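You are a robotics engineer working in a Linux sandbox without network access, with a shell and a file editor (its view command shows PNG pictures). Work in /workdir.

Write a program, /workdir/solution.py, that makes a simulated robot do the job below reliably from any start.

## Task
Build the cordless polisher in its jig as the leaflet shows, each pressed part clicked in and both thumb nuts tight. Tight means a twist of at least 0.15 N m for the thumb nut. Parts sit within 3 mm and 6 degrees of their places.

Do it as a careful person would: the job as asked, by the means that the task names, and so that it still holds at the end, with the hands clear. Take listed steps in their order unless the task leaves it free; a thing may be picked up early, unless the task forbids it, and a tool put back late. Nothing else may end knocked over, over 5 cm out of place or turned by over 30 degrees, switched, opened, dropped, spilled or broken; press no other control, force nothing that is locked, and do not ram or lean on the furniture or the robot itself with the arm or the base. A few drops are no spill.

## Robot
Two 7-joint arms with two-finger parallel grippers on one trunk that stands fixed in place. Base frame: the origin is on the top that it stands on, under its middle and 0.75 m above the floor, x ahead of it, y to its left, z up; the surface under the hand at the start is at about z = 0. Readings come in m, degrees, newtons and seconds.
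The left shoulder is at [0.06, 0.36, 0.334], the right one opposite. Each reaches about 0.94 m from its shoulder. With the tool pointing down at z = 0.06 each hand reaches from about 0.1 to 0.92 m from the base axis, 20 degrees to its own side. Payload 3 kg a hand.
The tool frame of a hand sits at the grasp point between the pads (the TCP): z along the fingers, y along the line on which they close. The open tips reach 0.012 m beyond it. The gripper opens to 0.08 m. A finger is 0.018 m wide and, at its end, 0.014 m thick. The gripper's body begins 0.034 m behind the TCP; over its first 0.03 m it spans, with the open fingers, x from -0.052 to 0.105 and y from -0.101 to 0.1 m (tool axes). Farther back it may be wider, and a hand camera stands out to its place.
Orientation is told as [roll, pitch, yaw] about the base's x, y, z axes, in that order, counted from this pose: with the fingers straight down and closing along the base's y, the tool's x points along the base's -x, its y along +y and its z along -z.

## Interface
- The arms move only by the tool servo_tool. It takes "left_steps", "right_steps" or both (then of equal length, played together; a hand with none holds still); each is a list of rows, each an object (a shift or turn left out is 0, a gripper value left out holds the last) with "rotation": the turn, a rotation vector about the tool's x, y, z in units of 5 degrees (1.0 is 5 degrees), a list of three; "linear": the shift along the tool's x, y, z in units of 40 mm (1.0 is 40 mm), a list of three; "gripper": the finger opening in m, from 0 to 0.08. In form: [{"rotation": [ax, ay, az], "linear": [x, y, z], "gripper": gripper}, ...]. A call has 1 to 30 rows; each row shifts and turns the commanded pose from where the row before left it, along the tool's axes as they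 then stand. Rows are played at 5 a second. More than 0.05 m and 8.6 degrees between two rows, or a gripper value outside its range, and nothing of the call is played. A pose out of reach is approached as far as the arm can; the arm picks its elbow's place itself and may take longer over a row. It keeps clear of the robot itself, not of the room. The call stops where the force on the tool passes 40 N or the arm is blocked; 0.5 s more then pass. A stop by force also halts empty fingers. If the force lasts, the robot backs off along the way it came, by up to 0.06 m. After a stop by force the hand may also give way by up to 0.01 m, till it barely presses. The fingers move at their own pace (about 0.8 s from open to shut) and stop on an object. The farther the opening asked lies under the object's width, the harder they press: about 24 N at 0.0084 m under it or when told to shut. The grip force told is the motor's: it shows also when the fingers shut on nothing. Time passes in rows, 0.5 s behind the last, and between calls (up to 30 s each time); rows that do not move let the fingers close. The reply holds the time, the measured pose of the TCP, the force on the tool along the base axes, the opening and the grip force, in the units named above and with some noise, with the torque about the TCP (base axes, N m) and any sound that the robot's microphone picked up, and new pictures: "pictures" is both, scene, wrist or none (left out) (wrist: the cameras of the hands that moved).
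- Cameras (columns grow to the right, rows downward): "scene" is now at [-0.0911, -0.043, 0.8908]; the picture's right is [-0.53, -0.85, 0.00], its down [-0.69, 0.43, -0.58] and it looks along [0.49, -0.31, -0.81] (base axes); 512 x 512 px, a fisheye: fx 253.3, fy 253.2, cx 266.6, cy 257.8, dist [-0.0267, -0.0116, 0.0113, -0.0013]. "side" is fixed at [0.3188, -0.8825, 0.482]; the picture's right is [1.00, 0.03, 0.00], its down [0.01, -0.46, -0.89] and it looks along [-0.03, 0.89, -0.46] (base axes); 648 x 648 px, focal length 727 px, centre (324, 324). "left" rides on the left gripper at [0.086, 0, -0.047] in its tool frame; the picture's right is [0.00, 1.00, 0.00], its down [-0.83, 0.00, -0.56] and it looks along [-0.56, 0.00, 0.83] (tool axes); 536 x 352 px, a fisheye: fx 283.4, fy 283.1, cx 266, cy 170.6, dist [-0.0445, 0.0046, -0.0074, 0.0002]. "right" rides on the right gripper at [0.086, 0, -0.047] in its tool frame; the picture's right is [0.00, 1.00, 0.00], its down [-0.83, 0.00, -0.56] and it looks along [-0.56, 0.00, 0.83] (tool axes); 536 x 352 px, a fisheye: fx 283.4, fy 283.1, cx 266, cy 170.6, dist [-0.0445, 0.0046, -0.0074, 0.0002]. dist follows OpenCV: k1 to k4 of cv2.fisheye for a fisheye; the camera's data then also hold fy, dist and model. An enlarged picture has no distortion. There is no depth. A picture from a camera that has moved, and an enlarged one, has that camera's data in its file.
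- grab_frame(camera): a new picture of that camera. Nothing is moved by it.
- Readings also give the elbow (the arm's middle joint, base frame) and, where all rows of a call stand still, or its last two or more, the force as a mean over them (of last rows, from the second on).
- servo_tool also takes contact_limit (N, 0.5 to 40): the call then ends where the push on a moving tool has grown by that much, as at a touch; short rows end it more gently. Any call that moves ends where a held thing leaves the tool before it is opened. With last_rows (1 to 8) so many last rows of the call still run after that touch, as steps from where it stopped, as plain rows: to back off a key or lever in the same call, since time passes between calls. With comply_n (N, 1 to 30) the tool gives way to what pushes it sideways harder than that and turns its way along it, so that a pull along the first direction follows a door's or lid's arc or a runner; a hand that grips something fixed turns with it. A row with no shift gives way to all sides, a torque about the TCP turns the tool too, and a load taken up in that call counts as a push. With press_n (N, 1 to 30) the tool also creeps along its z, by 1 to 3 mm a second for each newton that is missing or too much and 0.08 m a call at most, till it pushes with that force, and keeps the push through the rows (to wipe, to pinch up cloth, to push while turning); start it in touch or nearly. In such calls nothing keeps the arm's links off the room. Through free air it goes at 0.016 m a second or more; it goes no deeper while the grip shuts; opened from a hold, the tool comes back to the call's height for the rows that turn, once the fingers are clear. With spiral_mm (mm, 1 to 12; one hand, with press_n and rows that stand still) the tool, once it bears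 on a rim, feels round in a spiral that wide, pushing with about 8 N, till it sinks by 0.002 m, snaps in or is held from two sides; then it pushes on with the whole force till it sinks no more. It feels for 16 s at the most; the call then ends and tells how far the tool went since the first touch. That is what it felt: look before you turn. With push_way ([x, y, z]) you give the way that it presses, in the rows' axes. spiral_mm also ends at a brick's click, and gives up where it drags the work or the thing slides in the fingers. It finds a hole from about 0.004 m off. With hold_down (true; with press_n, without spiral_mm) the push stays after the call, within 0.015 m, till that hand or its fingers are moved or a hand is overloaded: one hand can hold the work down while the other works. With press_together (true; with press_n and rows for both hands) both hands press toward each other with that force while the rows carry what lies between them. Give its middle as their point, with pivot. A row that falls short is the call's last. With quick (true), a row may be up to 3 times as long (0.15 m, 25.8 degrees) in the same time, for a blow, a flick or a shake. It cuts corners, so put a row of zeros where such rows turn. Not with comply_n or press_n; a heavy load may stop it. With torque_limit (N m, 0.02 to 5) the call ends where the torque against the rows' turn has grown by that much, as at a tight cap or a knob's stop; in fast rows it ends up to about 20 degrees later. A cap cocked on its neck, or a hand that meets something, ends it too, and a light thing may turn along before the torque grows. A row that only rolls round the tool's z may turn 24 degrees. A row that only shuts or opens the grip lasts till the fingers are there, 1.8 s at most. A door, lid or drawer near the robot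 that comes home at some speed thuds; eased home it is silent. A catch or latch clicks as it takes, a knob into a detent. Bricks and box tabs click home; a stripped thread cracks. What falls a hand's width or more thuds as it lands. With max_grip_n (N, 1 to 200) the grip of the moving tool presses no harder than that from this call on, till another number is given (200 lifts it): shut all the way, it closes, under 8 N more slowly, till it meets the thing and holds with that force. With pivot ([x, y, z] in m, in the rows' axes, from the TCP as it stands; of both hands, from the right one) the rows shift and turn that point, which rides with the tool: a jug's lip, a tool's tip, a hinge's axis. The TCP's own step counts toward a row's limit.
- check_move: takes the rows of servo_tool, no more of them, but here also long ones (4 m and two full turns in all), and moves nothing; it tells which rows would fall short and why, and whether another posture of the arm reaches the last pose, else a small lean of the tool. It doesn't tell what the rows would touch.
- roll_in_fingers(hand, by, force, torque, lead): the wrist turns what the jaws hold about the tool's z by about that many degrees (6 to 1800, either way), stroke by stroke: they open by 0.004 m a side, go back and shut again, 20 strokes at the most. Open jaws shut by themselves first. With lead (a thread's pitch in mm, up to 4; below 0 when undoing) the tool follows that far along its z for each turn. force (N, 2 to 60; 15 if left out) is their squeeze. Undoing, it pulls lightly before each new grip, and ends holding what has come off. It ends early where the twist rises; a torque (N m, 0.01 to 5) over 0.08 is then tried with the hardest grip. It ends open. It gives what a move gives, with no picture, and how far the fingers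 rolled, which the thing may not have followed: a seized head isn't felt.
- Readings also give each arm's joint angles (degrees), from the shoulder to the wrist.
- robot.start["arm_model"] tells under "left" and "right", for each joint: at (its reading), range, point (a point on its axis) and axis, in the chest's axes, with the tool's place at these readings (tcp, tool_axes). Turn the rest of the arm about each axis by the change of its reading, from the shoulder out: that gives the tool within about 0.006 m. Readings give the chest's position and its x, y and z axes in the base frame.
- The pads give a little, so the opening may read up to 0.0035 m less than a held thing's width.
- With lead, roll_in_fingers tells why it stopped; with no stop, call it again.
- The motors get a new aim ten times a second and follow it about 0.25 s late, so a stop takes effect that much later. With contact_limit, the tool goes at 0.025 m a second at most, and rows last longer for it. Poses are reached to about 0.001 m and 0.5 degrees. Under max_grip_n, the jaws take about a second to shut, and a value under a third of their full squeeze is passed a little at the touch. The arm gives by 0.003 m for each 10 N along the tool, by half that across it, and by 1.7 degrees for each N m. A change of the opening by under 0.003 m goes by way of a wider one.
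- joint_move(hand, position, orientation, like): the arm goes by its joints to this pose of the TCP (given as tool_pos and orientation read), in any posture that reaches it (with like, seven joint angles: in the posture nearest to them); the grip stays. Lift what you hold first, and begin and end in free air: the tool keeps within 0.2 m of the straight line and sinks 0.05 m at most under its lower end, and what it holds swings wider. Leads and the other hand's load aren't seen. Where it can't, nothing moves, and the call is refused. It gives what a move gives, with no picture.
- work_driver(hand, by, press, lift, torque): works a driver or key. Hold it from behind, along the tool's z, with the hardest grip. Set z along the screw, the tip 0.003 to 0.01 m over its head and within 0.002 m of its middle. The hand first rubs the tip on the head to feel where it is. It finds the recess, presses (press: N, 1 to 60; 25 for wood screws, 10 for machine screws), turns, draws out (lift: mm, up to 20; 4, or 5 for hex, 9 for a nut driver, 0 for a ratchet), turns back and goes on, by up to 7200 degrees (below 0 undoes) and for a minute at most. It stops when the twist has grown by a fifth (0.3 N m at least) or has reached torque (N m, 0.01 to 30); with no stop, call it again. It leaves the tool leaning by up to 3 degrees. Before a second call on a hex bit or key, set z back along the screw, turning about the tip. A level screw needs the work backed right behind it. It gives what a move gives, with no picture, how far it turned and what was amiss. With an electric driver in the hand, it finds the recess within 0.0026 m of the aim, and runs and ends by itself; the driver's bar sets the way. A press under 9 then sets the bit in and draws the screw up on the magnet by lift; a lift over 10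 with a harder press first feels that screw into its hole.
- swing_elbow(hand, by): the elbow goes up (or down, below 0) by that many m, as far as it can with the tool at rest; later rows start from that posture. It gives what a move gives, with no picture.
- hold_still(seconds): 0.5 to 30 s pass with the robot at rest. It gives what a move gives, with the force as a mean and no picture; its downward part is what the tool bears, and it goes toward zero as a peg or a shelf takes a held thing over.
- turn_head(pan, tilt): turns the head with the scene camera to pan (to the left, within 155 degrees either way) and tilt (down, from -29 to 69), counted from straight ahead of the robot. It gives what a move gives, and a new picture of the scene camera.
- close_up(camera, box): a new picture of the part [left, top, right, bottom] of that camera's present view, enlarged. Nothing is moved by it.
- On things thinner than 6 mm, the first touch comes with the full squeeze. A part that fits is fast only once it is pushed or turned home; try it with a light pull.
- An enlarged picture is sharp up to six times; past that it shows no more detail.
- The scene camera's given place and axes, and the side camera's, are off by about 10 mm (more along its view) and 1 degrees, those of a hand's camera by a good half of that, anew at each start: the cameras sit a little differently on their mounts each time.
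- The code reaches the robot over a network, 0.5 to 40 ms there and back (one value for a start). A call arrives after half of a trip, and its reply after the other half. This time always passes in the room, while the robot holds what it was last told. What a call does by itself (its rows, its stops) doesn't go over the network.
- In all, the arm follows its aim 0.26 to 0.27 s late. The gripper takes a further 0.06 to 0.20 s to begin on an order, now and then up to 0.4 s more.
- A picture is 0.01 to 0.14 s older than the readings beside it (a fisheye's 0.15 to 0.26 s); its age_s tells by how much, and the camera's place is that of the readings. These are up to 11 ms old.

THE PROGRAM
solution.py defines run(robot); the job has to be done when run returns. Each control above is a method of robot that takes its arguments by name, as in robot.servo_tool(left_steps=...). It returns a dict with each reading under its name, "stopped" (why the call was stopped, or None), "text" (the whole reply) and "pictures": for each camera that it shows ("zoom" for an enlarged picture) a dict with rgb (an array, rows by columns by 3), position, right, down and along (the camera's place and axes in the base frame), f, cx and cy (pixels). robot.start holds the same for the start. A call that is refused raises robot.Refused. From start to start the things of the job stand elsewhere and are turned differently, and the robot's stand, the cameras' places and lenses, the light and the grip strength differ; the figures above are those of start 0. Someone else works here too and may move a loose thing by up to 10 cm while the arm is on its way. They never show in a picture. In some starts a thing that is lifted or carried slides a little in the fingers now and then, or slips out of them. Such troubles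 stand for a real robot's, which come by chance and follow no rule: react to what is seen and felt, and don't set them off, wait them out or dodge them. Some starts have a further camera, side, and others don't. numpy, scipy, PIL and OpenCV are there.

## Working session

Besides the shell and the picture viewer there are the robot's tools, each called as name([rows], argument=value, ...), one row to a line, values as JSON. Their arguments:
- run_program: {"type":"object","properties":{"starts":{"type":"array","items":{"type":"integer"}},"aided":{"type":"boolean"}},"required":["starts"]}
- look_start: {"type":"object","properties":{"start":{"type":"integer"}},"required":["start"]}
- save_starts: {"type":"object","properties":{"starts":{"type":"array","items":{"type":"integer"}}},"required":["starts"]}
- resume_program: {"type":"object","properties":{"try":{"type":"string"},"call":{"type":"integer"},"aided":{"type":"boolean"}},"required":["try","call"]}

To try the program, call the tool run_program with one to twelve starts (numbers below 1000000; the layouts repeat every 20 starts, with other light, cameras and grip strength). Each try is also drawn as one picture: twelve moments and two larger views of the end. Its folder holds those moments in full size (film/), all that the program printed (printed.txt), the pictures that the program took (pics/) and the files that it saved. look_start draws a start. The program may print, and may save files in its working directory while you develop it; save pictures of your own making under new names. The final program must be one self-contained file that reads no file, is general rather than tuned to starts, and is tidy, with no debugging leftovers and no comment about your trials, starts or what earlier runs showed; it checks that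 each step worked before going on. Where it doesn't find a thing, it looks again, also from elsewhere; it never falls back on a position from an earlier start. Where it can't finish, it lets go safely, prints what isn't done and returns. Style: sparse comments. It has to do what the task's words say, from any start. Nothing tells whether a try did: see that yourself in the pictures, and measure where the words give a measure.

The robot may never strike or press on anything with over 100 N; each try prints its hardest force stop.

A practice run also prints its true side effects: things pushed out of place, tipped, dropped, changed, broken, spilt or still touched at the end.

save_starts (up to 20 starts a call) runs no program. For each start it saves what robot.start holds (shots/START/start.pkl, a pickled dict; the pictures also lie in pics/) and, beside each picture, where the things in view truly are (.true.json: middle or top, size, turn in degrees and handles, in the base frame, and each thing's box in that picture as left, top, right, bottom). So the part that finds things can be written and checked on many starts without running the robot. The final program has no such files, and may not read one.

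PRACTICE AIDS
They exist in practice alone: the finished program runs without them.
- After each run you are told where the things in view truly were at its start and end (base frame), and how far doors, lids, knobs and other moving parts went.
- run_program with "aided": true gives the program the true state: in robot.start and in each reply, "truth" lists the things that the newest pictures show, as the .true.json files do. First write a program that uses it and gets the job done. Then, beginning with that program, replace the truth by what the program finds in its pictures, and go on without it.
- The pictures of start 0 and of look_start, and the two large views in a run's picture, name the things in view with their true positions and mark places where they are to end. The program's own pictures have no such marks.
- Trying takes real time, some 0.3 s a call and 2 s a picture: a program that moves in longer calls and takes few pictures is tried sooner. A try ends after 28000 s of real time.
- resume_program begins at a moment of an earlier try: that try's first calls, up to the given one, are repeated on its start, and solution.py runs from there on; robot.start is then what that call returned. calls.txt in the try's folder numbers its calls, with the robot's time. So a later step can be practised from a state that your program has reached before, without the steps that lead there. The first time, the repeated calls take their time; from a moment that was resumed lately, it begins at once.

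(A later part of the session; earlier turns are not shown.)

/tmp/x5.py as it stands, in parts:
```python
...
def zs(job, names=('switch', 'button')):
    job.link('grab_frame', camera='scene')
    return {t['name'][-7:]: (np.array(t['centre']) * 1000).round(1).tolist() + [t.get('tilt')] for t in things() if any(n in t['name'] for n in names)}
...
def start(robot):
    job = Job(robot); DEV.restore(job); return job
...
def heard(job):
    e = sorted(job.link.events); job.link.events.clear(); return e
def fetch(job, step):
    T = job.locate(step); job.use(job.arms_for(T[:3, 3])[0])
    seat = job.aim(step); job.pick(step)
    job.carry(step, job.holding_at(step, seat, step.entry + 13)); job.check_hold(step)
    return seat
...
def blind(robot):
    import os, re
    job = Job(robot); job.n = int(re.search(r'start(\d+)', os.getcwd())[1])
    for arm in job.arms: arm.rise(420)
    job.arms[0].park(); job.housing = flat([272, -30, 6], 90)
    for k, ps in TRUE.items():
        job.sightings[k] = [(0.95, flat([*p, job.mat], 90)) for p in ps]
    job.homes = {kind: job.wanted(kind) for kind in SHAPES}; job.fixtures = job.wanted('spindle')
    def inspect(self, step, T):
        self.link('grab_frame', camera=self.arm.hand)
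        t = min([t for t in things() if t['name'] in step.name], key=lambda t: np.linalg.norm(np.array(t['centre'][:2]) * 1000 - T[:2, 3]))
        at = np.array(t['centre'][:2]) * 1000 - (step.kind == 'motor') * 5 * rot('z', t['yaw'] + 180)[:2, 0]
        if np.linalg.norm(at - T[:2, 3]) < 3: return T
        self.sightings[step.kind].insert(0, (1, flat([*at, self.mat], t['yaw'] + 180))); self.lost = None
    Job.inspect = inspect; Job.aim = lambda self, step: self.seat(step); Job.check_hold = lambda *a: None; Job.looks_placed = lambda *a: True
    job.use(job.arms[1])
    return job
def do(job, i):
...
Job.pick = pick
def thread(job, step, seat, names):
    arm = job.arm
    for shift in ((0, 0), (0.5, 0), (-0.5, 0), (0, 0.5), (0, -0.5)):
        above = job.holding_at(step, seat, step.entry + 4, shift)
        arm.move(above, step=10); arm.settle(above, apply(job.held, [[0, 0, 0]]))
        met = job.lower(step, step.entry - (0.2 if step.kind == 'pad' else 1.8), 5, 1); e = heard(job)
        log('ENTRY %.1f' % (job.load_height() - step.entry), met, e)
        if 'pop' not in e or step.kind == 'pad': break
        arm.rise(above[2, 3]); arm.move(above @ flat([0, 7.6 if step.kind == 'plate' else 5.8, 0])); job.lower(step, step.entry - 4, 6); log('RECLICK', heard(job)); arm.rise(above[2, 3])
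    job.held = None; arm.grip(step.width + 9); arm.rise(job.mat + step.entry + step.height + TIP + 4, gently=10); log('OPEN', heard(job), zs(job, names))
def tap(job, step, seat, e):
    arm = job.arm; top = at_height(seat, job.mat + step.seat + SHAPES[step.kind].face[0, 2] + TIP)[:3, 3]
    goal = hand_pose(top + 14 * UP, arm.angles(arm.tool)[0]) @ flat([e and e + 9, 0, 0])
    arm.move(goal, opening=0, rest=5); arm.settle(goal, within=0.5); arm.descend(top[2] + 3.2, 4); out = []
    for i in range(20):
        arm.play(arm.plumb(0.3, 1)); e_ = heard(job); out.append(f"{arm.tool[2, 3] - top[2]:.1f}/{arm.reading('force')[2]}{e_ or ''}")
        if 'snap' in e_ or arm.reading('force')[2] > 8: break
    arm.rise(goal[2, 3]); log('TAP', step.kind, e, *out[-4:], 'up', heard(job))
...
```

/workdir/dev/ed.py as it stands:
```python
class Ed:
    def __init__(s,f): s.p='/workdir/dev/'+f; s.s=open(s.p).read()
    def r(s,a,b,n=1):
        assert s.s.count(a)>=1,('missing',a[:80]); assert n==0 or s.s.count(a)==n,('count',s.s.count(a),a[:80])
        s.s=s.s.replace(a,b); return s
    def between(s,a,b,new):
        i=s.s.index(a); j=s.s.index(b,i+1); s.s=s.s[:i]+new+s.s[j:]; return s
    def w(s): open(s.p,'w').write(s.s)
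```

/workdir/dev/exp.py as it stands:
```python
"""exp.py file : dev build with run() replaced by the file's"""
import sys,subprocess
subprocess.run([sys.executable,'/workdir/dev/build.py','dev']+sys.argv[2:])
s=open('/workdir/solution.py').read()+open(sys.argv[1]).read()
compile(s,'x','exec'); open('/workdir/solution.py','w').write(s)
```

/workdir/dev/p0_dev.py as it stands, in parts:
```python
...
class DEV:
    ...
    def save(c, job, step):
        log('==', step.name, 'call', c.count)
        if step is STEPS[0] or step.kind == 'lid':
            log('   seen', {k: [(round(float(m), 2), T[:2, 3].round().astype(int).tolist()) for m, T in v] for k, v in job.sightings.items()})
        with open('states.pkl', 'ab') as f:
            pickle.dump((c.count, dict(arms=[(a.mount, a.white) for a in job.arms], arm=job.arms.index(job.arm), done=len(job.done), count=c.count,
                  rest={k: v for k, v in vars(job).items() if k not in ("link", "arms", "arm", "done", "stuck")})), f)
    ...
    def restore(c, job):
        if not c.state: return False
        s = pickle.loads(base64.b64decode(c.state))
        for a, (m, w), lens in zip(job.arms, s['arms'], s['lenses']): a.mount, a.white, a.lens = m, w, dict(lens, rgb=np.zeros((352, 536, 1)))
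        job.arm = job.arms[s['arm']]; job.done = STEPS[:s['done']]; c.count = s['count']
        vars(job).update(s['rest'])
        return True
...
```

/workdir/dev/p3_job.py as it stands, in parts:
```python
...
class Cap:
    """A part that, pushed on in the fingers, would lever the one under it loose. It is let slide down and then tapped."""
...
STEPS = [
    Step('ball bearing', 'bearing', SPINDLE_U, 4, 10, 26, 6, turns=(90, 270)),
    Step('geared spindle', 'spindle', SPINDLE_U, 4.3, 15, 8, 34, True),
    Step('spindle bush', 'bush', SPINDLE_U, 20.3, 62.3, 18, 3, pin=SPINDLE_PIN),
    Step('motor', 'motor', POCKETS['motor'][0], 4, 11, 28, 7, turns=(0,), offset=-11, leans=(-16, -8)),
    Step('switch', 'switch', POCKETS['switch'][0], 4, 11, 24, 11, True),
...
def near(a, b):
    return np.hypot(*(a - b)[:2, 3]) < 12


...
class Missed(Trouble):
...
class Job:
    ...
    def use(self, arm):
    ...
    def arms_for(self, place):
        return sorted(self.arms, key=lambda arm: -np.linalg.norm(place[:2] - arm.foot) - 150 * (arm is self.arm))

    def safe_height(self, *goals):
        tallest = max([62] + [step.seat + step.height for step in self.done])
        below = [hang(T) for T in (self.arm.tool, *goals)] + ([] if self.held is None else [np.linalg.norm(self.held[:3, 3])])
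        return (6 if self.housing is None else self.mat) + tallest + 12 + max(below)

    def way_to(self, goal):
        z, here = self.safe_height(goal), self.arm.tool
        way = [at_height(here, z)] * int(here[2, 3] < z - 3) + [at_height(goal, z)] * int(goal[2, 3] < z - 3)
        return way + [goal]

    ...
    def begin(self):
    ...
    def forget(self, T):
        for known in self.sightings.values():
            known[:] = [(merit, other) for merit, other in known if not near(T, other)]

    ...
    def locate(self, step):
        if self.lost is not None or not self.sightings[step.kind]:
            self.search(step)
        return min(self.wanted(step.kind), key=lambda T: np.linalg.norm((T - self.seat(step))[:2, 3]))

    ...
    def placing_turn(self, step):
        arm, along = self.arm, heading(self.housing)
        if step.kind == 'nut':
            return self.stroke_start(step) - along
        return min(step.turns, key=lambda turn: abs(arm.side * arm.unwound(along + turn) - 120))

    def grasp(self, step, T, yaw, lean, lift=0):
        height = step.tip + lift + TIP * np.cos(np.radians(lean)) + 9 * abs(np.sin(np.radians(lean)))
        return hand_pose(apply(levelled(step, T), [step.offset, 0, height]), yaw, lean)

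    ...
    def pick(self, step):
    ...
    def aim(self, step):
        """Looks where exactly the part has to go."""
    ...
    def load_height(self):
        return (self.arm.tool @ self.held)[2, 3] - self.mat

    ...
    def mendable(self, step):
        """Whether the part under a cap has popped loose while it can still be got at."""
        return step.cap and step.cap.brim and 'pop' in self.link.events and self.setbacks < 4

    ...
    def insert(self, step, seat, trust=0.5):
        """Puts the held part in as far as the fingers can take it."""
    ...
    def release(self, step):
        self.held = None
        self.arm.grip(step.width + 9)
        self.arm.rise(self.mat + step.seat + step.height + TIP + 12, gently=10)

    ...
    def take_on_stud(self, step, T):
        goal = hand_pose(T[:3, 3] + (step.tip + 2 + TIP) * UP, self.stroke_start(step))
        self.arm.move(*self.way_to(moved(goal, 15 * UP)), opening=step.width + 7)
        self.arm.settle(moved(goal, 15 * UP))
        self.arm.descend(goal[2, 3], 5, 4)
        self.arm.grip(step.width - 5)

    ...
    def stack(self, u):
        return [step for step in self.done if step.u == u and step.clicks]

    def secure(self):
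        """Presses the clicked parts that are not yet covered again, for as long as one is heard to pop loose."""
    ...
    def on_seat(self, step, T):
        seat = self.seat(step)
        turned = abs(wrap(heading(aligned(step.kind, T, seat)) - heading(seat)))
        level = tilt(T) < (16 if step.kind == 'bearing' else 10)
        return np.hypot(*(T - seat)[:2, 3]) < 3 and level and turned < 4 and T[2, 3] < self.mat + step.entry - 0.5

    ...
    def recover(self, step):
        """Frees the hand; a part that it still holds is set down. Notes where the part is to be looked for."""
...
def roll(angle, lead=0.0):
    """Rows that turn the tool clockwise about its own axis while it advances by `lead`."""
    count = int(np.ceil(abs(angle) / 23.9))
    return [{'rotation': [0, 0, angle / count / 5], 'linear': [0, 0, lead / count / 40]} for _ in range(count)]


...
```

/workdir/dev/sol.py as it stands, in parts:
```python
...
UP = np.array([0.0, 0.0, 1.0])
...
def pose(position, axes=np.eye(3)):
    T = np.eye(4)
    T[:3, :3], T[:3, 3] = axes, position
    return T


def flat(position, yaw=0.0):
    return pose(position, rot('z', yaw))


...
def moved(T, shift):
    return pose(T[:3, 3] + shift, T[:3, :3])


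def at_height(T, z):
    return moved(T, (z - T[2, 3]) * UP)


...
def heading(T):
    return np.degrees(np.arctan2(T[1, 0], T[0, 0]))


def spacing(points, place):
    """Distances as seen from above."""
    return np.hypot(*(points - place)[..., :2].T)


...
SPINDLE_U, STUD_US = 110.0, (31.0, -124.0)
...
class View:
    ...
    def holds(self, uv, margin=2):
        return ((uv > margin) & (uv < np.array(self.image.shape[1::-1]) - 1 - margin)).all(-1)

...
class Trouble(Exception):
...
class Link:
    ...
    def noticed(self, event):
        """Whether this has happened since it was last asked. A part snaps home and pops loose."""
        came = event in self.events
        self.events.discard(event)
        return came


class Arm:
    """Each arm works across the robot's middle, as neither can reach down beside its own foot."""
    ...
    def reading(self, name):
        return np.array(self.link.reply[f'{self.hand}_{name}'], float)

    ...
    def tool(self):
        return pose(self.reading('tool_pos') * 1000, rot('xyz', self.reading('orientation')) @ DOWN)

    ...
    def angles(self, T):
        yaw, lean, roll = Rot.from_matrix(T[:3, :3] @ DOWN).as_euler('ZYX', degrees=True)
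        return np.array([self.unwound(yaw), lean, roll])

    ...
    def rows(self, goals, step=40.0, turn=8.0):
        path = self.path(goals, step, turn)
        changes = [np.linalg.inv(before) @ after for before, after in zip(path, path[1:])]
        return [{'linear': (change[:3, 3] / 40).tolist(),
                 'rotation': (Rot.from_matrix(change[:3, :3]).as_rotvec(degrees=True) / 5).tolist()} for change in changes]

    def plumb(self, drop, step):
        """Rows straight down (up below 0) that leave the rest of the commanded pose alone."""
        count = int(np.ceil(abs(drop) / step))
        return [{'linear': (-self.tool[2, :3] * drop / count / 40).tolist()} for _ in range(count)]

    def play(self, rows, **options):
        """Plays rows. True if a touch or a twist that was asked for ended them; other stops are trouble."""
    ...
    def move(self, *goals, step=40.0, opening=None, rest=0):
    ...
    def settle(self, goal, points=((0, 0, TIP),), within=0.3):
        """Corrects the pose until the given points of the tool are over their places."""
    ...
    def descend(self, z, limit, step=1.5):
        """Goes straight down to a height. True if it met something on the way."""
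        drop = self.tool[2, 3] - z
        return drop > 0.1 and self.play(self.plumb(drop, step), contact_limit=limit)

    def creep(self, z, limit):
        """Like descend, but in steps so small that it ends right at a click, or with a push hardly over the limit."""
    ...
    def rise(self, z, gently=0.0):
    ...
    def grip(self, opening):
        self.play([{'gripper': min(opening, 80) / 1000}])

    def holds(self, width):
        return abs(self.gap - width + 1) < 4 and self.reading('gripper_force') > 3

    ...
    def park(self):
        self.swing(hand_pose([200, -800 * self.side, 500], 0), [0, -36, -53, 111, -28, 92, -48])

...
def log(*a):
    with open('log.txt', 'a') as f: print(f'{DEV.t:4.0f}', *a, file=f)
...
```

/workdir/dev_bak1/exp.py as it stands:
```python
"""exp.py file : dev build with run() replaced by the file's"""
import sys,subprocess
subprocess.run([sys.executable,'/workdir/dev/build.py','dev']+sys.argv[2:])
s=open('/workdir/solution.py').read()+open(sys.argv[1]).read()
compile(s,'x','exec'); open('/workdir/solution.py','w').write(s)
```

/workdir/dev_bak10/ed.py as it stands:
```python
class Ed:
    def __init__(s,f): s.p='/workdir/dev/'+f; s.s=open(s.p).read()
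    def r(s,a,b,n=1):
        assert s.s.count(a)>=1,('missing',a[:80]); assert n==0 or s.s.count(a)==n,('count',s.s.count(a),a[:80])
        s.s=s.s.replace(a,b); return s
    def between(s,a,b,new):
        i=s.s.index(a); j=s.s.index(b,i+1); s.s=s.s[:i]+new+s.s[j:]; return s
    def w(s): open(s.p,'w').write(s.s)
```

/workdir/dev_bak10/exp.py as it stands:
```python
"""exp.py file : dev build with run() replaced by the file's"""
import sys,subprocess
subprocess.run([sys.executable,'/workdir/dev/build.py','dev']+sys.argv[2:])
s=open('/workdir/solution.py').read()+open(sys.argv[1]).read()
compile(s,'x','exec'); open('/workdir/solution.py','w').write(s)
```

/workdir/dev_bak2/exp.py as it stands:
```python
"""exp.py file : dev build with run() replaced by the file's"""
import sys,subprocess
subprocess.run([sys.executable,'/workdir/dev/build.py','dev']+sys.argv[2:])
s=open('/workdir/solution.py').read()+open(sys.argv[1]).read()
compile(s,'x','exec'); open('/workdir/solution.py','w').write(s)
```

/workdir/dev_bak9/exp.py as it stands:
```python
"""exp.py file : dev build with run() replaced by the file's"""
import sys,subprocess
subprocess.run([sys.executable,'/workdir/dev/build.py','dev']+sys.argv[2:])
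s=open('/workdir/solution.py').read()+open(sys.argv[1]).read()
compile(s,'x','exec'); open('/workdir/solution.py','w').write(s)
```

```bash
cd /workdir; ls -d runs/04[0-3]* | tr '\n' ' '; for f in /tmp/x2.py /tmp/x3.py /tmp/x4.py; do echo; echo "## $f"; sed -n '/^def run(robot)/,$p' $f | cut -c1-220; done; for d in runs/04[123]_*; do echo "-- $d"; grep -E "PRESS|UP |CREEP|\['(snap|pop)" $d/log.txt | grep -v -E "LIFT|REGRIP" | sed -E "s/\{.*//; s/ +/ /g" | cut -c1-70 | tr '\n' ';' | cut -c1-620; echo; done
```

```text
runs/040_start74 runs/041_start74 runs/042_start0 runs/042_start1 runs/042_start10 runs/042_start11 runs/042_start2 runs/042_start3 runs/042_start4 runs/042_start5 runs/042_start6 runs/042_start7 runs/042_start8 runs/042_start9 runs/043_start0 runs/043_start1 runs/043_start10 runs/043_start2 runs/043_start3 runs/043_start6 runs/043_start8 runs/043_start9 
## /tmp/x2.py
def run(robot):
    import os, re
    job = Job(robot); right_begin(job); arm = job.arm
    n = int(re.search(r'start(\d+)', os.getcwd())[1]) % 12
    step = STEPS[1]
    if n < 6:
        depth, N = [(5, 1), (5, 2), (8, 1), (8, 2), (5, 4), (11, 1)][n]
        log('== gravity', depth, N)
        step.tip = 58 - depth
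        job.pick(step); tru(job, 'gripped')
        arm.move(moved(arm.tool, [0, 0, 25]), step=8)
        at = np.array([275, 130, 6 + 58 + 45.]); yaw = 200
        arm.move(hand_pose(at, yaw), step=20, rest=2); tru(job, 'lifted')
        arm.move(hand_pose(at, yaw, 45), rest=2); tru(job, 'leaned')
        arm.play([{'gripper': 0}, {}, {}, {}, {}], max_grip_n=N); tru(job, 'eased')
        for lean in (55, 0, -30, 0):
            arm.move(hand_pose(at, yaw, lean), rest=2); tru(job, 'lean')
        arm.play([{'gripper': 0}, {}, {}], max_grip_n=200); tru(job, 'firm')
    else:
        N, press, ang = [(200, 6, 25), (8, 4, 25), (4, 3, 25), (8, 6, 35), (4, 3, 35), (15, 8, 25)][n - 6]
        log('== friction', N, press, ang)
        job.build(STEPS[0])
        job.pick(step)
        yaw = 235
        goal = hand_pose([0, 0, 0], yaw, ang)
        goal = moved(goal, np.array([307, 150, job.mat + 12]) - (goal @ job.held)[:3, 3])
        job.carry(step, goal); tru(job, 'leaned')
        arm.descend(goal[2, 3] - 14, 3); tru(job, 'touch')
        arm.play([{'gripper': 0}, {}, {}], max_grip_n=N)
        foot = (arm.tool @ job.held)[:3, 3]; way = (foot - arm.tool[:3, 3]) * [1, 1, 0]
        for k in range(2):
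            arm.play([{}] * 2 + arm.rows([moved(arm.tool, way * 0.55)], 2), press_n=press, push_way=(-arm.tool[2, :3]).tolist()); tru(job, 'dragged')
        arm.play([{'gripper': 0.022}], max_grip_n=200); arm.rise(110); tru(job, 'released')
    arm.rise(200)

## /tmp/x3.py
def run(robot):
    import os, re
    job = Job(robot); right_begin(job)
    n = int(re.search(r'start(\d+)', os.getcwd())[1]); INJ['rng'] = np.random.default_rng(n + 100)
    do(job, STEPS[0], 400); step = STEPS[1]; k = n % 12
    if k < 9:
        if k < 5: INJ['armed'] = True
        else:
            job.pick(step); arm = job.arm; arm.move(moved(arm.tool, [0, 0, 25]), step=8)
            rng = INJ['rng']; at = np.array([[265, 140], [275, 180], [250, 115], [300, 130]][k - 5] + [job.mat + 62.])
            arm.move(hand_pose(at, [120, 200, 160, 60][k - 5], [25, 25, -25, 25][k - 5]), step=15, rest=2); arm.grip(30)
            job.lost, job.held = arm.tool[:3, 3], None; job.recover(step)
    else:
        _pick = Job.pick
        def pick(self, step):
            Job.pick = _pick
            depth = [16, 8, 6][k - 9]; step.tip = 58 - depth; _pick(self, step); step.tip = 34
            self.held = moved(self.held, [0, 0, depth - 24]); arm = self.arm; here = moved(arm.tool, [20, -10, 30]); yaw = 160
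            arm.move(moved(arm.tool, [0, 0, 25]), step=8)
            if depth < 10:
                arm.move(hand_pose(here[:3, 3] + [0, 0, 25], yaw, 50 if depth == 6 else -35), rest=2)
                arm.play([{'gripper': 0}] + [{}] * 12, max_grip_n=1); arm.play([{'gripper': 0}, {}, {}], max_grip_n=200)
                arm.move(hand_pose(here[:3, 3], yaw))
        Job.pick = pick
    do(job, step, 480)
    log('RESULT', step in job.done, 'setbacks', job.setbacks)
    job.arm.rise(250)

## /tmp/x4.py
def run(robot):
    job = start(robot)
    step, names = STEPS[13], ('spindle', 'plate')
    seat = fetch(job, step)
    tool, held = let_fall(job, step, seat, 2.5, names)
    press_top(job, step, seat, 8, 12, 21.2, names)
    step, names = STEPS[10], ('switch', 'button')
    job.done.append(STEPS[13])
    seat = fetch(job, step)
    tool, held = let_fall(job, step, seat, 2, names)
    press_top(job, step, seat, 6, 0, step.height, names)
    pull_off(job, step, tool, held, names)
-- runs/041_start74
 621 PRESS 8 True -0.0 [ 1. -0.2 1.6] ['pop', 'snap']; 622 UP [] ; 653 PRESS 6 True 0.1 [-0.1 -0.4 0.8] ['snap']; 654 UP [] ;

-- runs/042_start0
 107 PRESS plate v 0 0.4 [-0.3 0. 1.1] ['pop', 'snap']; 108 UP [] ; 147 PRESS pad v 0 0.2 [-0.1 -0.5 1.9] ['snap']; 148 UP [] ;

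-- runs/042_start1
 98 ENTRY -0.9 True [0.1 0.3 0.7] ['pop']; 107 PRESS plate v 1 0.3 [0. 0.1 0.1] ['snap']; 108 UP [] ; 152 PRESS pad v 1 0.2 [0.3 0.4 2.4] ['snap']; 153 UP [] ;

-- runs/042_start10

-- runs/042_start11
 112 PRESS plate v 5 0.7 [-0.3 -0.8 -0.3] ['pop', 'snap']; 113 UP [] ; 152 PRESS pad v 5 -0.1 [-1.4 1.9 18.9] ['snap']; 153 UP [] ;

-- runs/042_start2

-- runs/042_start3
 93 ENTRY -2.5 False [-0.1 0.5 -0.5] ['pop']; 103 PRESS plate v 3 0.4 [ 0.6 -0.1 2.6] ['snap']; 104 UP [] ; 141 PRESS pad v 3 -0.2 [-0.7 0.4 7.3] ['snap']; 142 UP [] ;

-- runs/042_start4

-- runs/042_start5

-- runs/042_start6
 107 PRESS plate v 0 1.0 [ 0.3 -0.2 -0.6] ['snap']; 108 UP [] ; 150 PRESS pad v 0 0.0 [-0.1 -0.4 0.5] ['snap']; 151 UP [] ;

-- runs/042_start7
 98 PRESS plate v 1 -4.5 [-0.2 -1. -0.4] []; 99 UP [] ; 133 PRESS pad v 1 -2.9 [-0.1 -0.1 1.7] []; 134 UP [] ;

-- runs/042_start8
 89 ENTRY -2.4 False [ 0.2 -0.3 -0.6] ['pop']; 94 PRESS plate v 2 0.1 [-1.7 2.7 30.8] ['snap']; 95 UP [] ; 133 PRESS pad v 2 0.0 [-1.5 3. 21.5] ['snap']; 134 UP [] ;

-- runs/042_start9
 100 PRESS plate v 3 0.3 [ 0.1 -0.1 4.1] ['pop', 'snap']; 101 UP [] ; 136 PRESS pad v 3 0.1 [-0.1 -0.5 3.6] ['snap']; 137 UP [] ;

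-- runs/043_start0

-- runs/043_start1

-- runs/043_start10
 152 CREEP top 105.5 ; 107.1[0.4 0. 0.6]['snap']; 105.5[0.2 0.1 1.7]['pop']; 153 UP [] ; 165 BACK ['pop'];

-- runs/043_start2
 116 CREEP top 89.2 ; 118 UP [] ; 128 BACK ['snap'];

-- runs/043_start3
 148 CREEP top 89.2 ; 90.2[-0.5 0.1 0.3]['pop', 'snap']; 149 UP [] ;

-- runs/043_start6
 98 ENTRY -0.6 True [ 0.4 -0.8 0.3] ['pop']; 113 PRESS ['snap']; 114 UP [] ;

-- runs/043_start8
 122 CREEP top 83.4 ; 83.7[0.1 0.1 1.1]['snap']; 83.3[0.7 0.9 6.4]['pop']; 123 UP [] ;

-- runs/043_start9
 115 CREEP top 83.4 ; 83.8[-0.4 0.4 1.4]['snap']; 83.4[-1.1 1.9 7. ]['pop']; 116 UP [] ;
```

```bash
cd /workdir; sed -n 328,336p runs/046_start3/calls.txt; python - <<'E'
s=open('/tmp/x5.py').read()
s=s[:s.index('def thread(job')]
s=s.replace("    for arm in job.arms: arm.rise(420)\n    job.arms[0].park(); job.housing = flat([272, -30, 6], 90)","    job.housing = flat([272.3, -30.6, 6], 90)").replace("    job.use(job.arms[1])\n","    job.arm = job.arms[0]\n")
s+='''
_init = Arm.__init__
def init(self, link, hand):
    link.robot.start.setdefault('pictures', {}).setdefault(hand, None); _init(self, link, hand)
Arm.__init__ = init
def say(job, w):
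    arm = job.arm; e = heard(job); log(w, '%.1f' % (arm.tool[2, 3] - job.z0), arm.reading('force'), arm.reading('moment'), e or ''); return e
def regrip(job, step, seat, yaw):
    arm = job.arm; tool = job.grasp(step, moved(seat, 0.5 * UP), yaw, 0); above = moved(tool, 24 * UP)
    arm.rise(above[2, 3]); arm.move(above, opening=step.width + 8, rest=3); arm.settle(above); arm.descend(tool[2, 3], 5, 4); heard(job)
    arm.grip(0); job.z0 = arm.tool[2, 3]; say(job, 'REGRIP %.1f' % arm.gap)
    job.held = np.linalg.inv(arm.tool) @ flat(seat[:3, 3], arm.angles(arm.tool)[0] - job.placing_turn(step)); job.held[1, 3] = 0
def lift(job, mm):
    arm = job.arm
    for d in mm:
        arm.play(arm.plumb(-d, 2) + [{}] * 4); say(job, '  lift')
        if arm.reading('force')[2] < -2.5 and arm.tool[2, 3] > job.z0 + sum(mm) - 2.5:
            arm.play(arm.plumb(arm.tool[2, 3] - job.z0 - 0.5, 2)); return False
    return True
def rock(job, seat, axis, angles):
    arm = job.arm; base = arm.tool; pivot = np.r_[seat[:2, 3], job.mat + 18]
    for a in angles:
        R = Rot.from_rotvec(axis * a, degrees=True).as_matrix()
        arm.play(arm.rows([pose(pivot - R @ pivot, R) @ base], 4, 2.5) + [{}] * 3); say(job, f'  rock {a}')
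def run(robot):
    job = blind(robot); arm = job.arm; job.done = STEPS[:11]
    step = STEPS[10]; seat = job.seat(step); yaw = heading(job.housing) + job.placing_turn(step)
    regrip(job, step, seat, yaw + 45)
    for i in range(4):
        arm.play(roll(22.5) + [{}] * 3); say(job, '  twist')
    lift(job, (3, 4, 2, 2)); log(zs(job)); job.release(step); heard(job)
    step = STEPS[13]; names = ('geared', 'plate', 'top sh')
    seat = fetch(job, step); seat[:2, 3] = 272.5, 79.2
    job.thread(step, seat); seat[:2, 3] = (arm.tool @ job.held)[:2, 3]; job.release(step); job.tap(step, seat)
    regrip(job, step, seat, yaw + 90)
    arm.play(arm.plumb(-1.5, 2))
    rock(job, seat, job.housing[:3, 1], (2, 4, 6, 8)); log(zs(job, names))
    arm.play(arm.plumb(-2, 2) + [{}] * 3); say(job, '  up')
    rock(job, seat, job.housing[:3, 1], (-4, -8))
    free = lift(job, (2, 2)); log(free, zs(job, names))
'''
open('/tmp/x8.py','w').write(s)
E
python dev/exp.py /tmp/x8.py
```

```text
328 482.4 s servo_tool
329 484.4 s servo_tool
330 485.1 s servo_tool
331 485.8 s servo_tool
332 486.7 s servo_tool
333 489.0 s servo_tool
334 489.8 s servo_tool
335 490.5 s servo_tool
336 492.2 s servo_tool
```

resume_program(try="046_start3", call=332, aided=true)

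```text
start 3: the program ran to its end; ended at 575 s after 78 calls; force stops 0; side effects: polisher backing is still touched; picture: runs/048_start3/film.png
truly, at the start (base frame, m): ball bearing middle [0.307, 0.155, 0.012], turned -90.0 degrees; spindle bush middle [0.227, 0.215, 0.012], turned -90.0 degrees; motor middle [0.227, 0.285, 0.017], turned -90.0 degrees; battery pack middle [0.302, 0.355, 0.016], turned -90.0 degrees; top shell middle [0.316, -0.327, 0.018], turned -90.0 degrees; balance ring middle [0.227, 0.355, 0.012], turned -90.0 degrees; geared spindle middle [0.232, 0.155, 0.035], turned -90.0 degrees; speed control middle [0.307, 0.215, 0.028], turned -90.0 degrees; switch middle [0.307, 0.27, 0.028], turned -90.0 degrees; thumb nut middle [0.227, -0.21, 0.012], turned -90.0 degrees; thumb nut middle [0.227, -0.265, 0.012], turned -90.0 degrees; speed wheel middle [0.209, 0.06, 0.012], turned -90.0 degrees; power button middle [0.209, -0.12, 0.012], turned -90.0 degrees; backing plate middle [0.23, -0.345, 0.02], turned -90.0 degrees; polishing pad middle [0.23, -0.43, 0.017], turned -90.0 degrees; white helmet right vent slider middle [0.702, -0.182, 0.246], slid to -0.0 (shut 0.0, open 0.009)
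truly, at the end (base frame, m): ball bearing middle [0.273, 0.08, 0.016], turned 45.0 degrees; spindle bush middle [0.272, 0.08, 0.032], turned -156.0 degrees; motor middle [0.273, 0.038, 0.021], turned -90.0 degrees; battery pack middle [0.273, -0.108, 0.02], turned -90.0 degrees; top shell middle [0.272, -0.03, 0.031], turned -90.0 degrees; balance ring middle [0.227, 0.355, 0.012], turned -90.0 degrees; geared spindle middle [0.272, 0.079, 0.039], turned -124.0 degrees; speed control middle [0.273, -0.03, 0.032], turned -90.0 degrees; switch middle [0.273, -0.057, 0.033], turned -91.0 degrees; thumb nut middle [0.273, 0.001, 0.049], turned 49.0 degrees; thumb nut middle [0.273, -0.154, 0.049], turned 39.0 degrees; speed wheel middle [0.209, 0.06, 0.012], turned -90.0 degrees; power button middle [0.273, -0.057, 0.052], turned -99.0 degrees; backing plate middle [0.272, 0.078, 0.075], turned -45.0 degrees; polishing pad middle [0.23, -0.43, 0.017], turned -90.0 degrees; polisher housing middle [0.273, -0.03, 0.03], turned -90.0 degrees
truly, parts that move: white helmet right vent slider slides from 0 (shut) to 9 (open) mm: -0 at the start, -0 to -0 on the way, -0 at the end
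```

```bash
cd /workdir; grep -v -E "settle|creep|carry|plan |STOP|\*\*\*" runs/048*/log.txt | cut -c1-200
```

```text
 494 REGRIP 16.0 0.0 [ 0.4 -0.9 -0.5] [ 0.03 -0.01  0.01] 
 495   twist 0.0 [ 1.  -0.9  0. ] [ 0.01 -0.02 -0.01] 
 497   twist -0.1 [-0.6  0.  -0.4] [ 0.   -0.01  0.01] ['pop']
 498   twist 1.2 [0.3 1.3 0.7] [ 0.04  0.01 -0.01] 
 500   twist 1.1 [0.5 0.7 0.4] [ 0.05 -0.03  0.04] 
 501   lift 3.2 [ 0.9  0.6 -0.7] [-0.01  0.   -0.01] 
 503   lift 7.7 [-0.1  0.1 -0.2] [ 0.   -0.01  0.02] 
 504   lift 8.8 [-0.9  0.9 -2.9] [0.   0.02 0.  ] 
 506 {'switch': [272.0, -57.0, 34.0, 0], ' button': [272.0, -57.0, 53.0, 0]}
 521    grip [ 0.7 -0.3 -2. ] gap 48.8 23.8
 538    thread plate [0. 0.] [0.51 0.83] -1.7 False []
 550    tap plate 15 0.6 [ 0.1 -0.4  3. ] ['snap']
 562 REGRIP 48.9 0.0 [-0.1  1.   0.3] [-0.02 -0.01  0.  ] 
 564   rock 2 0.6 [ 0.2 -0.6 -0.1] [ 0.01 -0.03  0.01] ['pop']
 565   rock 4 1.3 [-0.4 -3.2 -3.4] [-0.06 -0.02  0.02] 
 566   rock 6 1.2 [-0.3 -3.2 -0.2] [-0.08  0.05 -0.01] ['pop']
 568   rock 8 0.6 [-0.6 -8.8 -1. ] [-0.54  0.01  0.05] ['snap']
 568 {'p shell': [272.0, -29.0, 31.0, 0], 'spindle': [272.0, 82.0, 40.0, 4], 'g plate': [272.0, 84.0, 71.0, 7]}
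 569   up 2.2 [ 0.4 -4.8  2.7] [-0.01  0.05  0.  ] ['pop']
 571   rock -4 2.1 [-0.7  0.  -0.2] [ 0.05 -0.01  0.02] 
 572   rock -8 1.5 [-1.3  6.1  2.8] [0.1  0.03 0.  ] ['snap']
 574   lift 3.8 [ 0.1  0.1 -0.5] [ 0.02 -0.02  0.  ] ['pop']
 575   lift 5.8 [-0.1  0.5  0.2] [-0.01  0.    0.01] 
 575 True {'p shell': [272.0, -30.0, 31.0, 0], 'spindle': [272.0, 79.0, 39.0, 3], 'g plate': [272.0, 78.0, 75.0, 0]}
```

```bash
cd /workdir/dev; cat > /tmp/e52.py <<'E'
from ed import Ed
e=Ed('p3_job.py')
e.r('''        self.loose = set()    # steps whose part popped loose when it was already covered
''','''        self.loose = set()    # steps whose part stays loose under the one on top of it
        self.undoings = 0
''')
e.r('''            return seat if T is None else at_height(T, seat[2, 3])
''','''            if T is not None and step.clicks:
                self.housing = moved(self.housing, (T - seat)[:3, 3] * [1, 1, 0])
            return seat if T is None else at_height(T, seat[2, 3])
''')
e.r("return step.cap and step.cap.brim and 'pop' in self.link.events and self.setbacks < 4","return step.cap and step.cap.brim and 'pop' in self.link.events and self.setbacks < 6")
e.between("            met = arm.descend(z + 1.8","        raise Missed(f'the {step.name} did not go on')",'''            met = arm.descend(z - step.cap.depth, 4) or arm.creep(z - step.cap.depth + 0.6, 3)
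            tried = (np.linalg.inv(seat) @ arm.tool @ self.held)[:3, 3]
            log('   thread', step.kind, shift[:2], tried[:2], '%.1f' % (self.load_height() - step.entry), met, sorted(self.link.events))  #DEV
            if met or self.mendable(step) or self.link.noticed('snap'):
                odds *= np.interp(spacing(spots, tried), [0.2, 0.7 + 0.4 * met], [0.1, 1])
            elif step.cap.depth > 1 or spacing(tried, shift) < 0.45 + 0.1 * tries:
                return
''')
e.r('''        for _ in range(9):
            if self.mendable''','''        for tries in range(9):
            if self.mendable''')
e.r("Cap(2.3, 5.8, 0)","Cap(2.8, 5.8, 0)").r("Cap(1.6, 7.6, 15)","Cap(2.1, 7.6, 15)").r("Cap(-0.5, 0, 15)","Cap(0.1, 0, 15)")
e.r("pressed and proud < 0.8","pressed and proud < 1.2")
e.r('''        arm.descend(top[2] + 3.2, 4)
''','''        if DEV.jab and not arm.descend(top[2] + 6, 4):  #DEV
            drop = arm.tool[2, 3] - top[2]  #DEV
            for extra in np.arange(0, 3, 0.4):  #DEV
                arm.play(arm.plumb(drop + extra, 5) + [{}] + arm.plumb(-drop - extra, 5))  #DEV
                if 'snap' in self.link.events: log('   jab', extra); break  #DEV
        if 'snap' not in self.link.events:
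            arm.descend(top[2] + 3.2, 4)
''')
e.r('''    def reseat(self):''','''    def prise(self, step):
        """Takes hold of a part that has clicked onto its pin and rocks it till it comes off."""
        arm, seat = self.arm, self.seat(step)
        tool = self.grasp(step, seat, heading(seat) + self.placing_turn(step), 0, 0.7)
        above = moved(tool, (step.height - step.tip + 8) * UP)
        way = [above] if np.hypot(*(arm.tool - above)[:2, 3]) < 25 else self.way_to(above)
        arm.move(*way, step=25, opening=step.width + 12, rest=4)
        arm.settle(above, within=0.5)
        if arm.descend(tool[2, 3], 5, 4) and arm.tool[2, 3] > tool[2, 3] + 2:
            raise Trouble(f'the fingers met something on their way to the {step.name}')
        arm.grip(0)
        start = arm.tool
        for way in (1, -1, 1):
            arm.play(arm.plumb(arm.tool[2, 3] - start[2, 3] - 3.5, 2))
            self.link.noticed('pop')
            for _ in range(7):
                arm.play([{'rotation': [way * 1.5 / 5, 0, 0]}])
                log('      rock', arm.angles(arm.tool)[2].round(1), (arm.tool - start)[:3, 3], arm.reading('force'), arm.reading('moment'), sorted(self.link.events))  #DEV
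                if 'pop' in self.link.events or np.linalg.norm(arm.reading('moment')) > 0.6:
                    break
            arm.play(arm.plumb(-1.5, 2))
            arm.move(moved(start, 5 * UP), moved(start, (7 if step.u == SPINDLE_U else 11) * UP), step=3, rest=6)
            log('   prised', step.kind, (arm.tool - start)[:3, 3], arm.reading('force'), arm.gap, sorted(self.link.events))  #DEV
            if arm.reading('force')[2] > -2 and arm.holds(step.width):
                self.held = np.linalg.inv(start) @ flat(seat[:3, 3], arm.angles(start)[0] - self.placing_turn(step))
                self.held[1, 3] = 0
                return arm.rise(self.safe_height(), gently=10)
        arm.descend(start[2, 3], 8)
        raise Trouble(f'the {step.name} did not come off again')

    def uncover(self, step):
        """Takes off what was clicked onto a part that has popped loose, so that both can be pressed in anew."""
        self.undoings += 1
        self.setbacks = 0
        for cover in self.stack(step.u)[:0:-1]:
            self.link.noticed('snap')
            try:
                self.prise(cover)
                self.link.events = {'pop'}
            except Trouble as trouble:
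                print(f'{step.name}: {trouble}')
                log('TROUBLE', trouble)  #DEV
                self.link.events = set()
                self.loose.add(step)
            self.done.remove(cover)
            if not self.mendable(cover):
                self.recover(cover)
                self.locate(cover)
            if step in self.loose:
                break

    def reseat(self):''')
e.between("    def build(self","            try:\n                self.insert(step, seat)",'''    def found_on_seat(self, step):
        """The pose of a part that lies in its seat and only has to be pressed or screwed home, else None."""
        T, seat = self.locate(step), self.seat(step)
        self.use(self.arms_for(T[:3, 3])[0])
        if step.clicks and not near(T, seat):
            self.secure()
        jammed = step is self.stuck and (T - seat)[2, 3] > 1.2 + 2 * bool(step.cap) and step.kind not in ('bearing', 'nut')
        return T if self.on_seat(step, T) and not jammed and not self.mendable(step) else None

    def build(self, step):
        seat = self.found_on_seat(step) if self.held is None else None
        if seat is None:
            seat = self.aim(step)
            if self.held is None:
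                self.pick(step)
''')
e.r('''            seat = T
            self.forget(T)
            if step.kind == 'nut':
                self.take_on_stud(step, T)''','''            self.forget(seat)
            if step.kind == 'nut':
                self.take_on_stud(step, seat)''')
e.between("        if step.clicks and step.pin and 'pop' in self.link.events:","        self.lost = None\n        self.done","")
e.between("    def run(self):","\n\ndef roll(",'''    def complete(self, step):
        self.setbacks = 0
        while step not in self.done:
            try:
                self.build(step)
            except Trouble as trouble:
                print(f'{step.name}: {trouble}')
                log('TROUBLE', trouble)  #DEV
                self.recover(step)
                self.setbacks += 5 if isinstance(trouble, Lost) else 1
                if self.setbacks > 9:
                    raise
        if step.clicks and step.pin and 'pop' in self.link.events:
            under = self.stack(step.u)[0]
            print(f'{step.name}: the {under.name} under it popped loose')
            log('POPPED under', step.name)  #DEV
            if self.undoings < 12 and under not in self.loose:
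                return self.uncover(under)
            self.loose.add(under)
        self.secure()

    def run(self):
        if not DEV.restore(self):  #DEV
          self.begin()
        while len(self.done) < len(STEPS):
            DEV.save(self, STEPS[len(self.done)])  #DEV
            self.complete(STEPS[len(self.done)])
        self.reseat()
''')
e.w()
Ed('p0_dev.py').r("state = None; n = 0","state = None; n = 0; jab = False").w()
E
PYTHONPATH=.:$PYTHONPATH python /tmp/e52.py; cd ..; python - <<'E'
s=open('/tmp/x8.py').read()
s=s[:s.index('def say(')]
s+='''
def run(robot):
    job = blind(robot); arm = job.arm; job.done = STEPS[:11]; DEV.jab = True
    def prise(step, names):
        try: heard(job); job.prise(step); job.link.events = {'pop'}; ok = True
        except Trouble as t: log('TROUBLE', t); job.release(step); ok = False
        log(zs(job, names)); return ok
    step = STEPS[10]; arm.rise(85)
    if prise(step, ('switch', 'button', 'top sh')):
        job.thread(step, job.seat(step)); job.release(step); job.tap(step, job.seat(step))
    heard(job); names = ('geared', 'plate', 'pad', 'top sh')
    step = STEPS[13]; seat = fetch(job, step)
    job.thread(step, seat); job.housing[:2, 3] += (arm.tool @ job.held - seat)[:2, 3]; job.release(step); job.tap(step, job.seat(step)); job.done.append(step); heard(job)
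    step = STEPS[14]; seat = fetch(job, step)
    job.thread(step, seat); job.release(step); job.tap(step, seat); job.done.append(step); log(zs(job, names))
    if prise(step, names):
        arm.move(moved(arm.tool, [-50, -100, 0])); arm.move(at_height(arm.tool, 32)); arm.grip(70); job.held = None; arm.rise(120)
        prise(STEPS[13], names)
'''
open('/tmp/x9.py','w').write(s)
E
python dev/exp.py /tmp/x9.py
```

```text
(no output)
```

resume_program(try="046_start3", call=332, aided=true)

```text
start 3: the program crashed; ended at 645 s after 188 calls; force stops 1, the hardest at 70 N; side effects: polisher shell is still touched; polisher pad is still touched; picture: runs/049_start3/film.png
truly, at the start (base frame, m): ball bearing middle [0.307, 0.155, 0.012], turned -90.0 degrees; spindle bush middle [0.227, 0.215, 0.012], turned -90.0 degrees; motor middle [0.227, 0.285, 0.017], turned -90.0 degrees; battery pack middle [0.302, 0.355, 0.016], turned -90.0 degrees; top shell middle [0.316, -0.327, 0.018], turned -90.0 degrees; balance ring middle [0.227, 0.355, 0.012], turned -90.0 degrees; geared spindle middle [0.232, 0.155, 0.035], turned -90.0 degrees; speed control middle [0.307, 0.215, 0.028], turned -90.0 degrees; switch middle [0.307, 0.27, 0.028], turned -90.0 degrees; thumb nut middle [0.227, -0.21, 0.012], turned -90.0 degrees; thumb nut middle [0.227, -0.265, 0.012], turned -90.0 degrees; speed wheel middle [0.209, 0.06, 0.012], turned -90.0 degrees; power button middle [0.209, -0.12, 0.012], turned -90.0 degrees; backing plate middle [0.23, -0.345, 0.02], turned -90.0 degrees; polishing pad middle [0.23, -0.43, 0.017], turned -90.0 degrees; white helmet right vent slider middle [0.702, -0.182, 0.246], slid to -0.0 (shut 0.0, open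 0.009)
truly, at the end (base frame, m): top shell middle [0.271, -0.03, 0.031], turned -90.0 degrees; balance ring middle [0.227, 0.355, 0.012], turned -90.0 degrees; geared spindle middle [0.271, 0.08, 0.04], turned -121.0 degrees; thumb nut middle [0.271, 0.001, 0.049], turned 49.0 degrees; thumb nut middle [0.271, -0.154, 0.049], turned 39.0 degrees; speed wheel middle [0.209, 0.06, 0.012], turned -90.0 degrees; power button middle [0.271, -0.057, 0.052], turned -13.0 degrees; backing plate middle [0.271, 0.08, 0.071], turned -45.0 degrees; polishing pad middle [0.217, -0.022, 0.049], turned -32.0 degrees; polisher housing middle [0.271, -0.03, 0.03], turned -90.0 degrees; polisher board middle [0.272, -0.03, 0.009], turned -90.0 degrees; chin strap ring middle [0.451, 0.095, 0.005], turned -90.0 degrees; paper cup middle [0.414, -0.227, 0.028], turned -90.0 degrees; tissue scrap middle [0.521, -0.007, 0.004]; white helmet visor middle [0.546, -0.235, 0.1], turned to -0.0 degrees (shut 0.0, open 75.0); yellow polishing cloth middle [0.449, -0.365, 0.004]
truly, parts that move: white helmet right vent slider slides from 0 (shut) to 9 (open) mm: -0 at the start, -0 to -0 on the way, -0 at the end; white helmet visor turns from 0 (shut) to 75 (open) degrees: -0 at the start, -0 to -0 on the way, -0 at the end
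Traceback (most recent call last):
  File "solution.py", line 2212, in run
    arm.move(moved(arm.tool, [-50, -100, 0])); arm.move(at_height(arm.tool, 32)); arm.grip(70); job.held = None; arm.rise(120)
                                               ~~~~~~~~^^^^^^^^^^^^^^^^^^^^^^^^^
  File "solution.py", line 826, in move
    self.play(rows + [{}] * rest)
    ~~~~~~~~~^^^^^^^^^^^^^^^^^^^^
  File "solution.py", line 810, in play
    raise Trouble(stopped)
<run_path>.Trouble: stopped in row 3 (left hand): the force on the tool passed its limit at 70 N (the readings are from after the stop); the commanded pose is now the measured one
```

```bash
cd /workdir; grep -v -E "settle|creep|carry|plan |STOP|\*\*\*" runs/049*/log.txt | cut -c1-200
```

```text
 496       rock -1.3 [-0.2 -0.1  4. ] [1.1 0.7 0.4] [-0.01 -0.05  0.  ] []
 497       rock -2.9 [ 0.9 -0.1  3.7] [ 1.7 -1.  -1.5] [-0.03 -0.09 -0.03] []
 498       rock -4.2 [1.2 0.1 3.9] [ 3.5 -0.3 -0.1] [-0.04 -0.15  0.02] []
 498       rock -5.6 [ 1.1 -0.5  4.3] [ 4.8  0.7 -1.5] [-0.02 -0.27  0.02] []
 499       rock -6.9 [ 1.4 -0.2  4.8] [ 5.6  0.  -1.4] [-0.06 -0.27  0.01] []
 500       rock -9.1 [0.8 0.2 5.8] [2.9 0.2 1. ] [-0.01 -0.08  0.02] []
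 501       rock -10.5 [ 1.3 -0.7  5.3] [4.2 0.1 0.5] [ 0.   -0.1  -0.04] []
 504    prised button [-0.1  1.2 10.1] [ 0.1  0.2 -3.7] 15.8 []
 506       rock 1.1 [-2.1  1.1  5. ] [ 0.8 -0.2 -1.2] [-0.05 -0.04  0.04] []
 507       rock 2.6 [-2.8  1.5  5. ] [-0.6 -0.9  0.3] [-0.06  0.02  0.03] []
 508       rock 3.9 [-3.4  1.6  5.1] [-1.1 -1.1  0.2] [-0.02  0.03  0.  ] []
 508       rock 5.6 [-2.5  1.1  5.8] [-1.1 -0.2 -0.3] [ 0.01 -0.01  0.01] []
 509       rock 6.9 [-2.5  0.8  5.4] [-1.8  1.  -0.6] [ 0.    0.08 -0.01] []
 510       rock 8.5 [-3.   1.2  5.1] [-3.6  1.1 -0.8] [0.02 0.08 0.01] []
 510       rock 9.8 [-3.5  1.3  5.2] [-3.6  1.2 -0.8] [-0.01  0.08  0.02] []
 514    prised button [ 0.3 -1.  10.9] [ 0.4  1.4 -4.8] 15.8 []
 516       rock -1.3 [1.4 0.1 5.1] [-0.3  0.7  0.3] [-0.02  0.03  0.01] []
 517       rock -2.8 [ 1.9 -0.5  4.8] [ 1.5  0.6 -0.5] [ 0.03 -0.07  0.01] []
 517       rock -4.1 [ 2.2 -0.8  4.9] [ 3.9  1.  -0.9] [ 0.04 -0.14  0.04] []
 518       rock -5.5 [ 2.1 -0.7  5.7] [3.4 0.6 1.2] [ 0.   -0.11  0.  ] []
 519       rock -7.2 [ 1.9 -0.6  5.4] [ 1.  -1.   2.9] [-0.01  0.   -0.02] []
 520       rock -8.8 [ 2.  -0.4  5.4] [0.7 0.2 0.4] [ 0.02 -0.02 -0.03] []
 520       rock -10.2 [ 2.1 -1.   4.9] [3.3 1.6 1. ] [ 0.04 -0.08  0.  ] []
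 524    prised button [-1.   0.1 10.8] [-0.1  0.1 -3.6] 15.8 []
 526 TROUBLE the power button did not come off again
 528 {'p shell': [271.0, -31.0, 31.0, 0], ' button': [272.0, -57.0, 52.0, 0]}
 533    SHORT [-1.5 -4.8 -0.2] [ 40.5  71.5  54.3  75.4 -59.6  62.7 -32.5] ['t: 533.1']
 538    grip [ 0.6  0.3 -0.7] gap 48.8 24.1
 550    thread plate [0. 0.] [-0.9   0.23] -1.2 True []
 557    thread plate [0. 0.] [ 0.76 -0.3 ] -2.6 False ['pop']
 563    press pin -0.1 ['snap']
 569    thread plate [0. 0.] [-0.54  0.5 ] -2.7 False []
 576    jab 0.0
 576    tap plate 15 6.0 [0.9 0.7 0.9] ['snap']
 587    SHORT [ 0.5  -0.4  -5.61] [ 65.7  67.   18.7  49.2  -2.   61.1 -76.1] ['t: 586.7']
 588    SHORT [-0.1  -2.3   5.49] [ 66.9  75.1  18.6  42.4  -2.4  60.1 -77.7] ['t: 588.0']
 592    grip [-0.1   0.6   2.19] gap 54.2 24.1
 607    thread pad [0. 0.] [ 1.53 -0.91] 0.4 False []
 614    thread pad [0. 0.] [ 0.32 -0.9 ] -0.2 False []
 619    thread pad [0. 0.] [0.22 0.6 ] -0.3 False []
 630    jab 0.0
 630    tap pad 15 6.2 [-0.2  0.3  0.4] ['pop', 'snap']
 630 {'p shell': [271.0, -31.0, 31.0, 0], 'spindle': [272.0, 79.0, 39.0, 0], 'g plate': [272.0, 79.0, 70.0, 0], 'ing pad': [272.0, 79.0, 88.0, 0]}
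 637       rock -1.4 [0.8 0.6 2.2] [ 1.6 -0.2 -2.4] [-0.08 -0.1  -0.02] []
 638       rock -3.0 [0.7 0.8 3. ] [-0.7  0.5 -0.1] [-0.01 -0.03  0.02] ['pop']
 641    prised pad [-0.7 -0.2  6.9] [-0.4  0.5  0.9] 54.0 ['pop']
 642 {'p shell': [271.0, -31.0, 31.0, 0], 'spindle': [271.0, 80.0, 40.0, 0], 'g plate': [271.0, 80.0, 71.0, 0], 'ing pad': [270.0, 79.0, 121.0, 1]}
 643    SHORT [-1.4  3.7  4.2] [ -8.1  -2.8  76.5 154.1   6.9  27.1 -27.9] ['t: 643.0']
```

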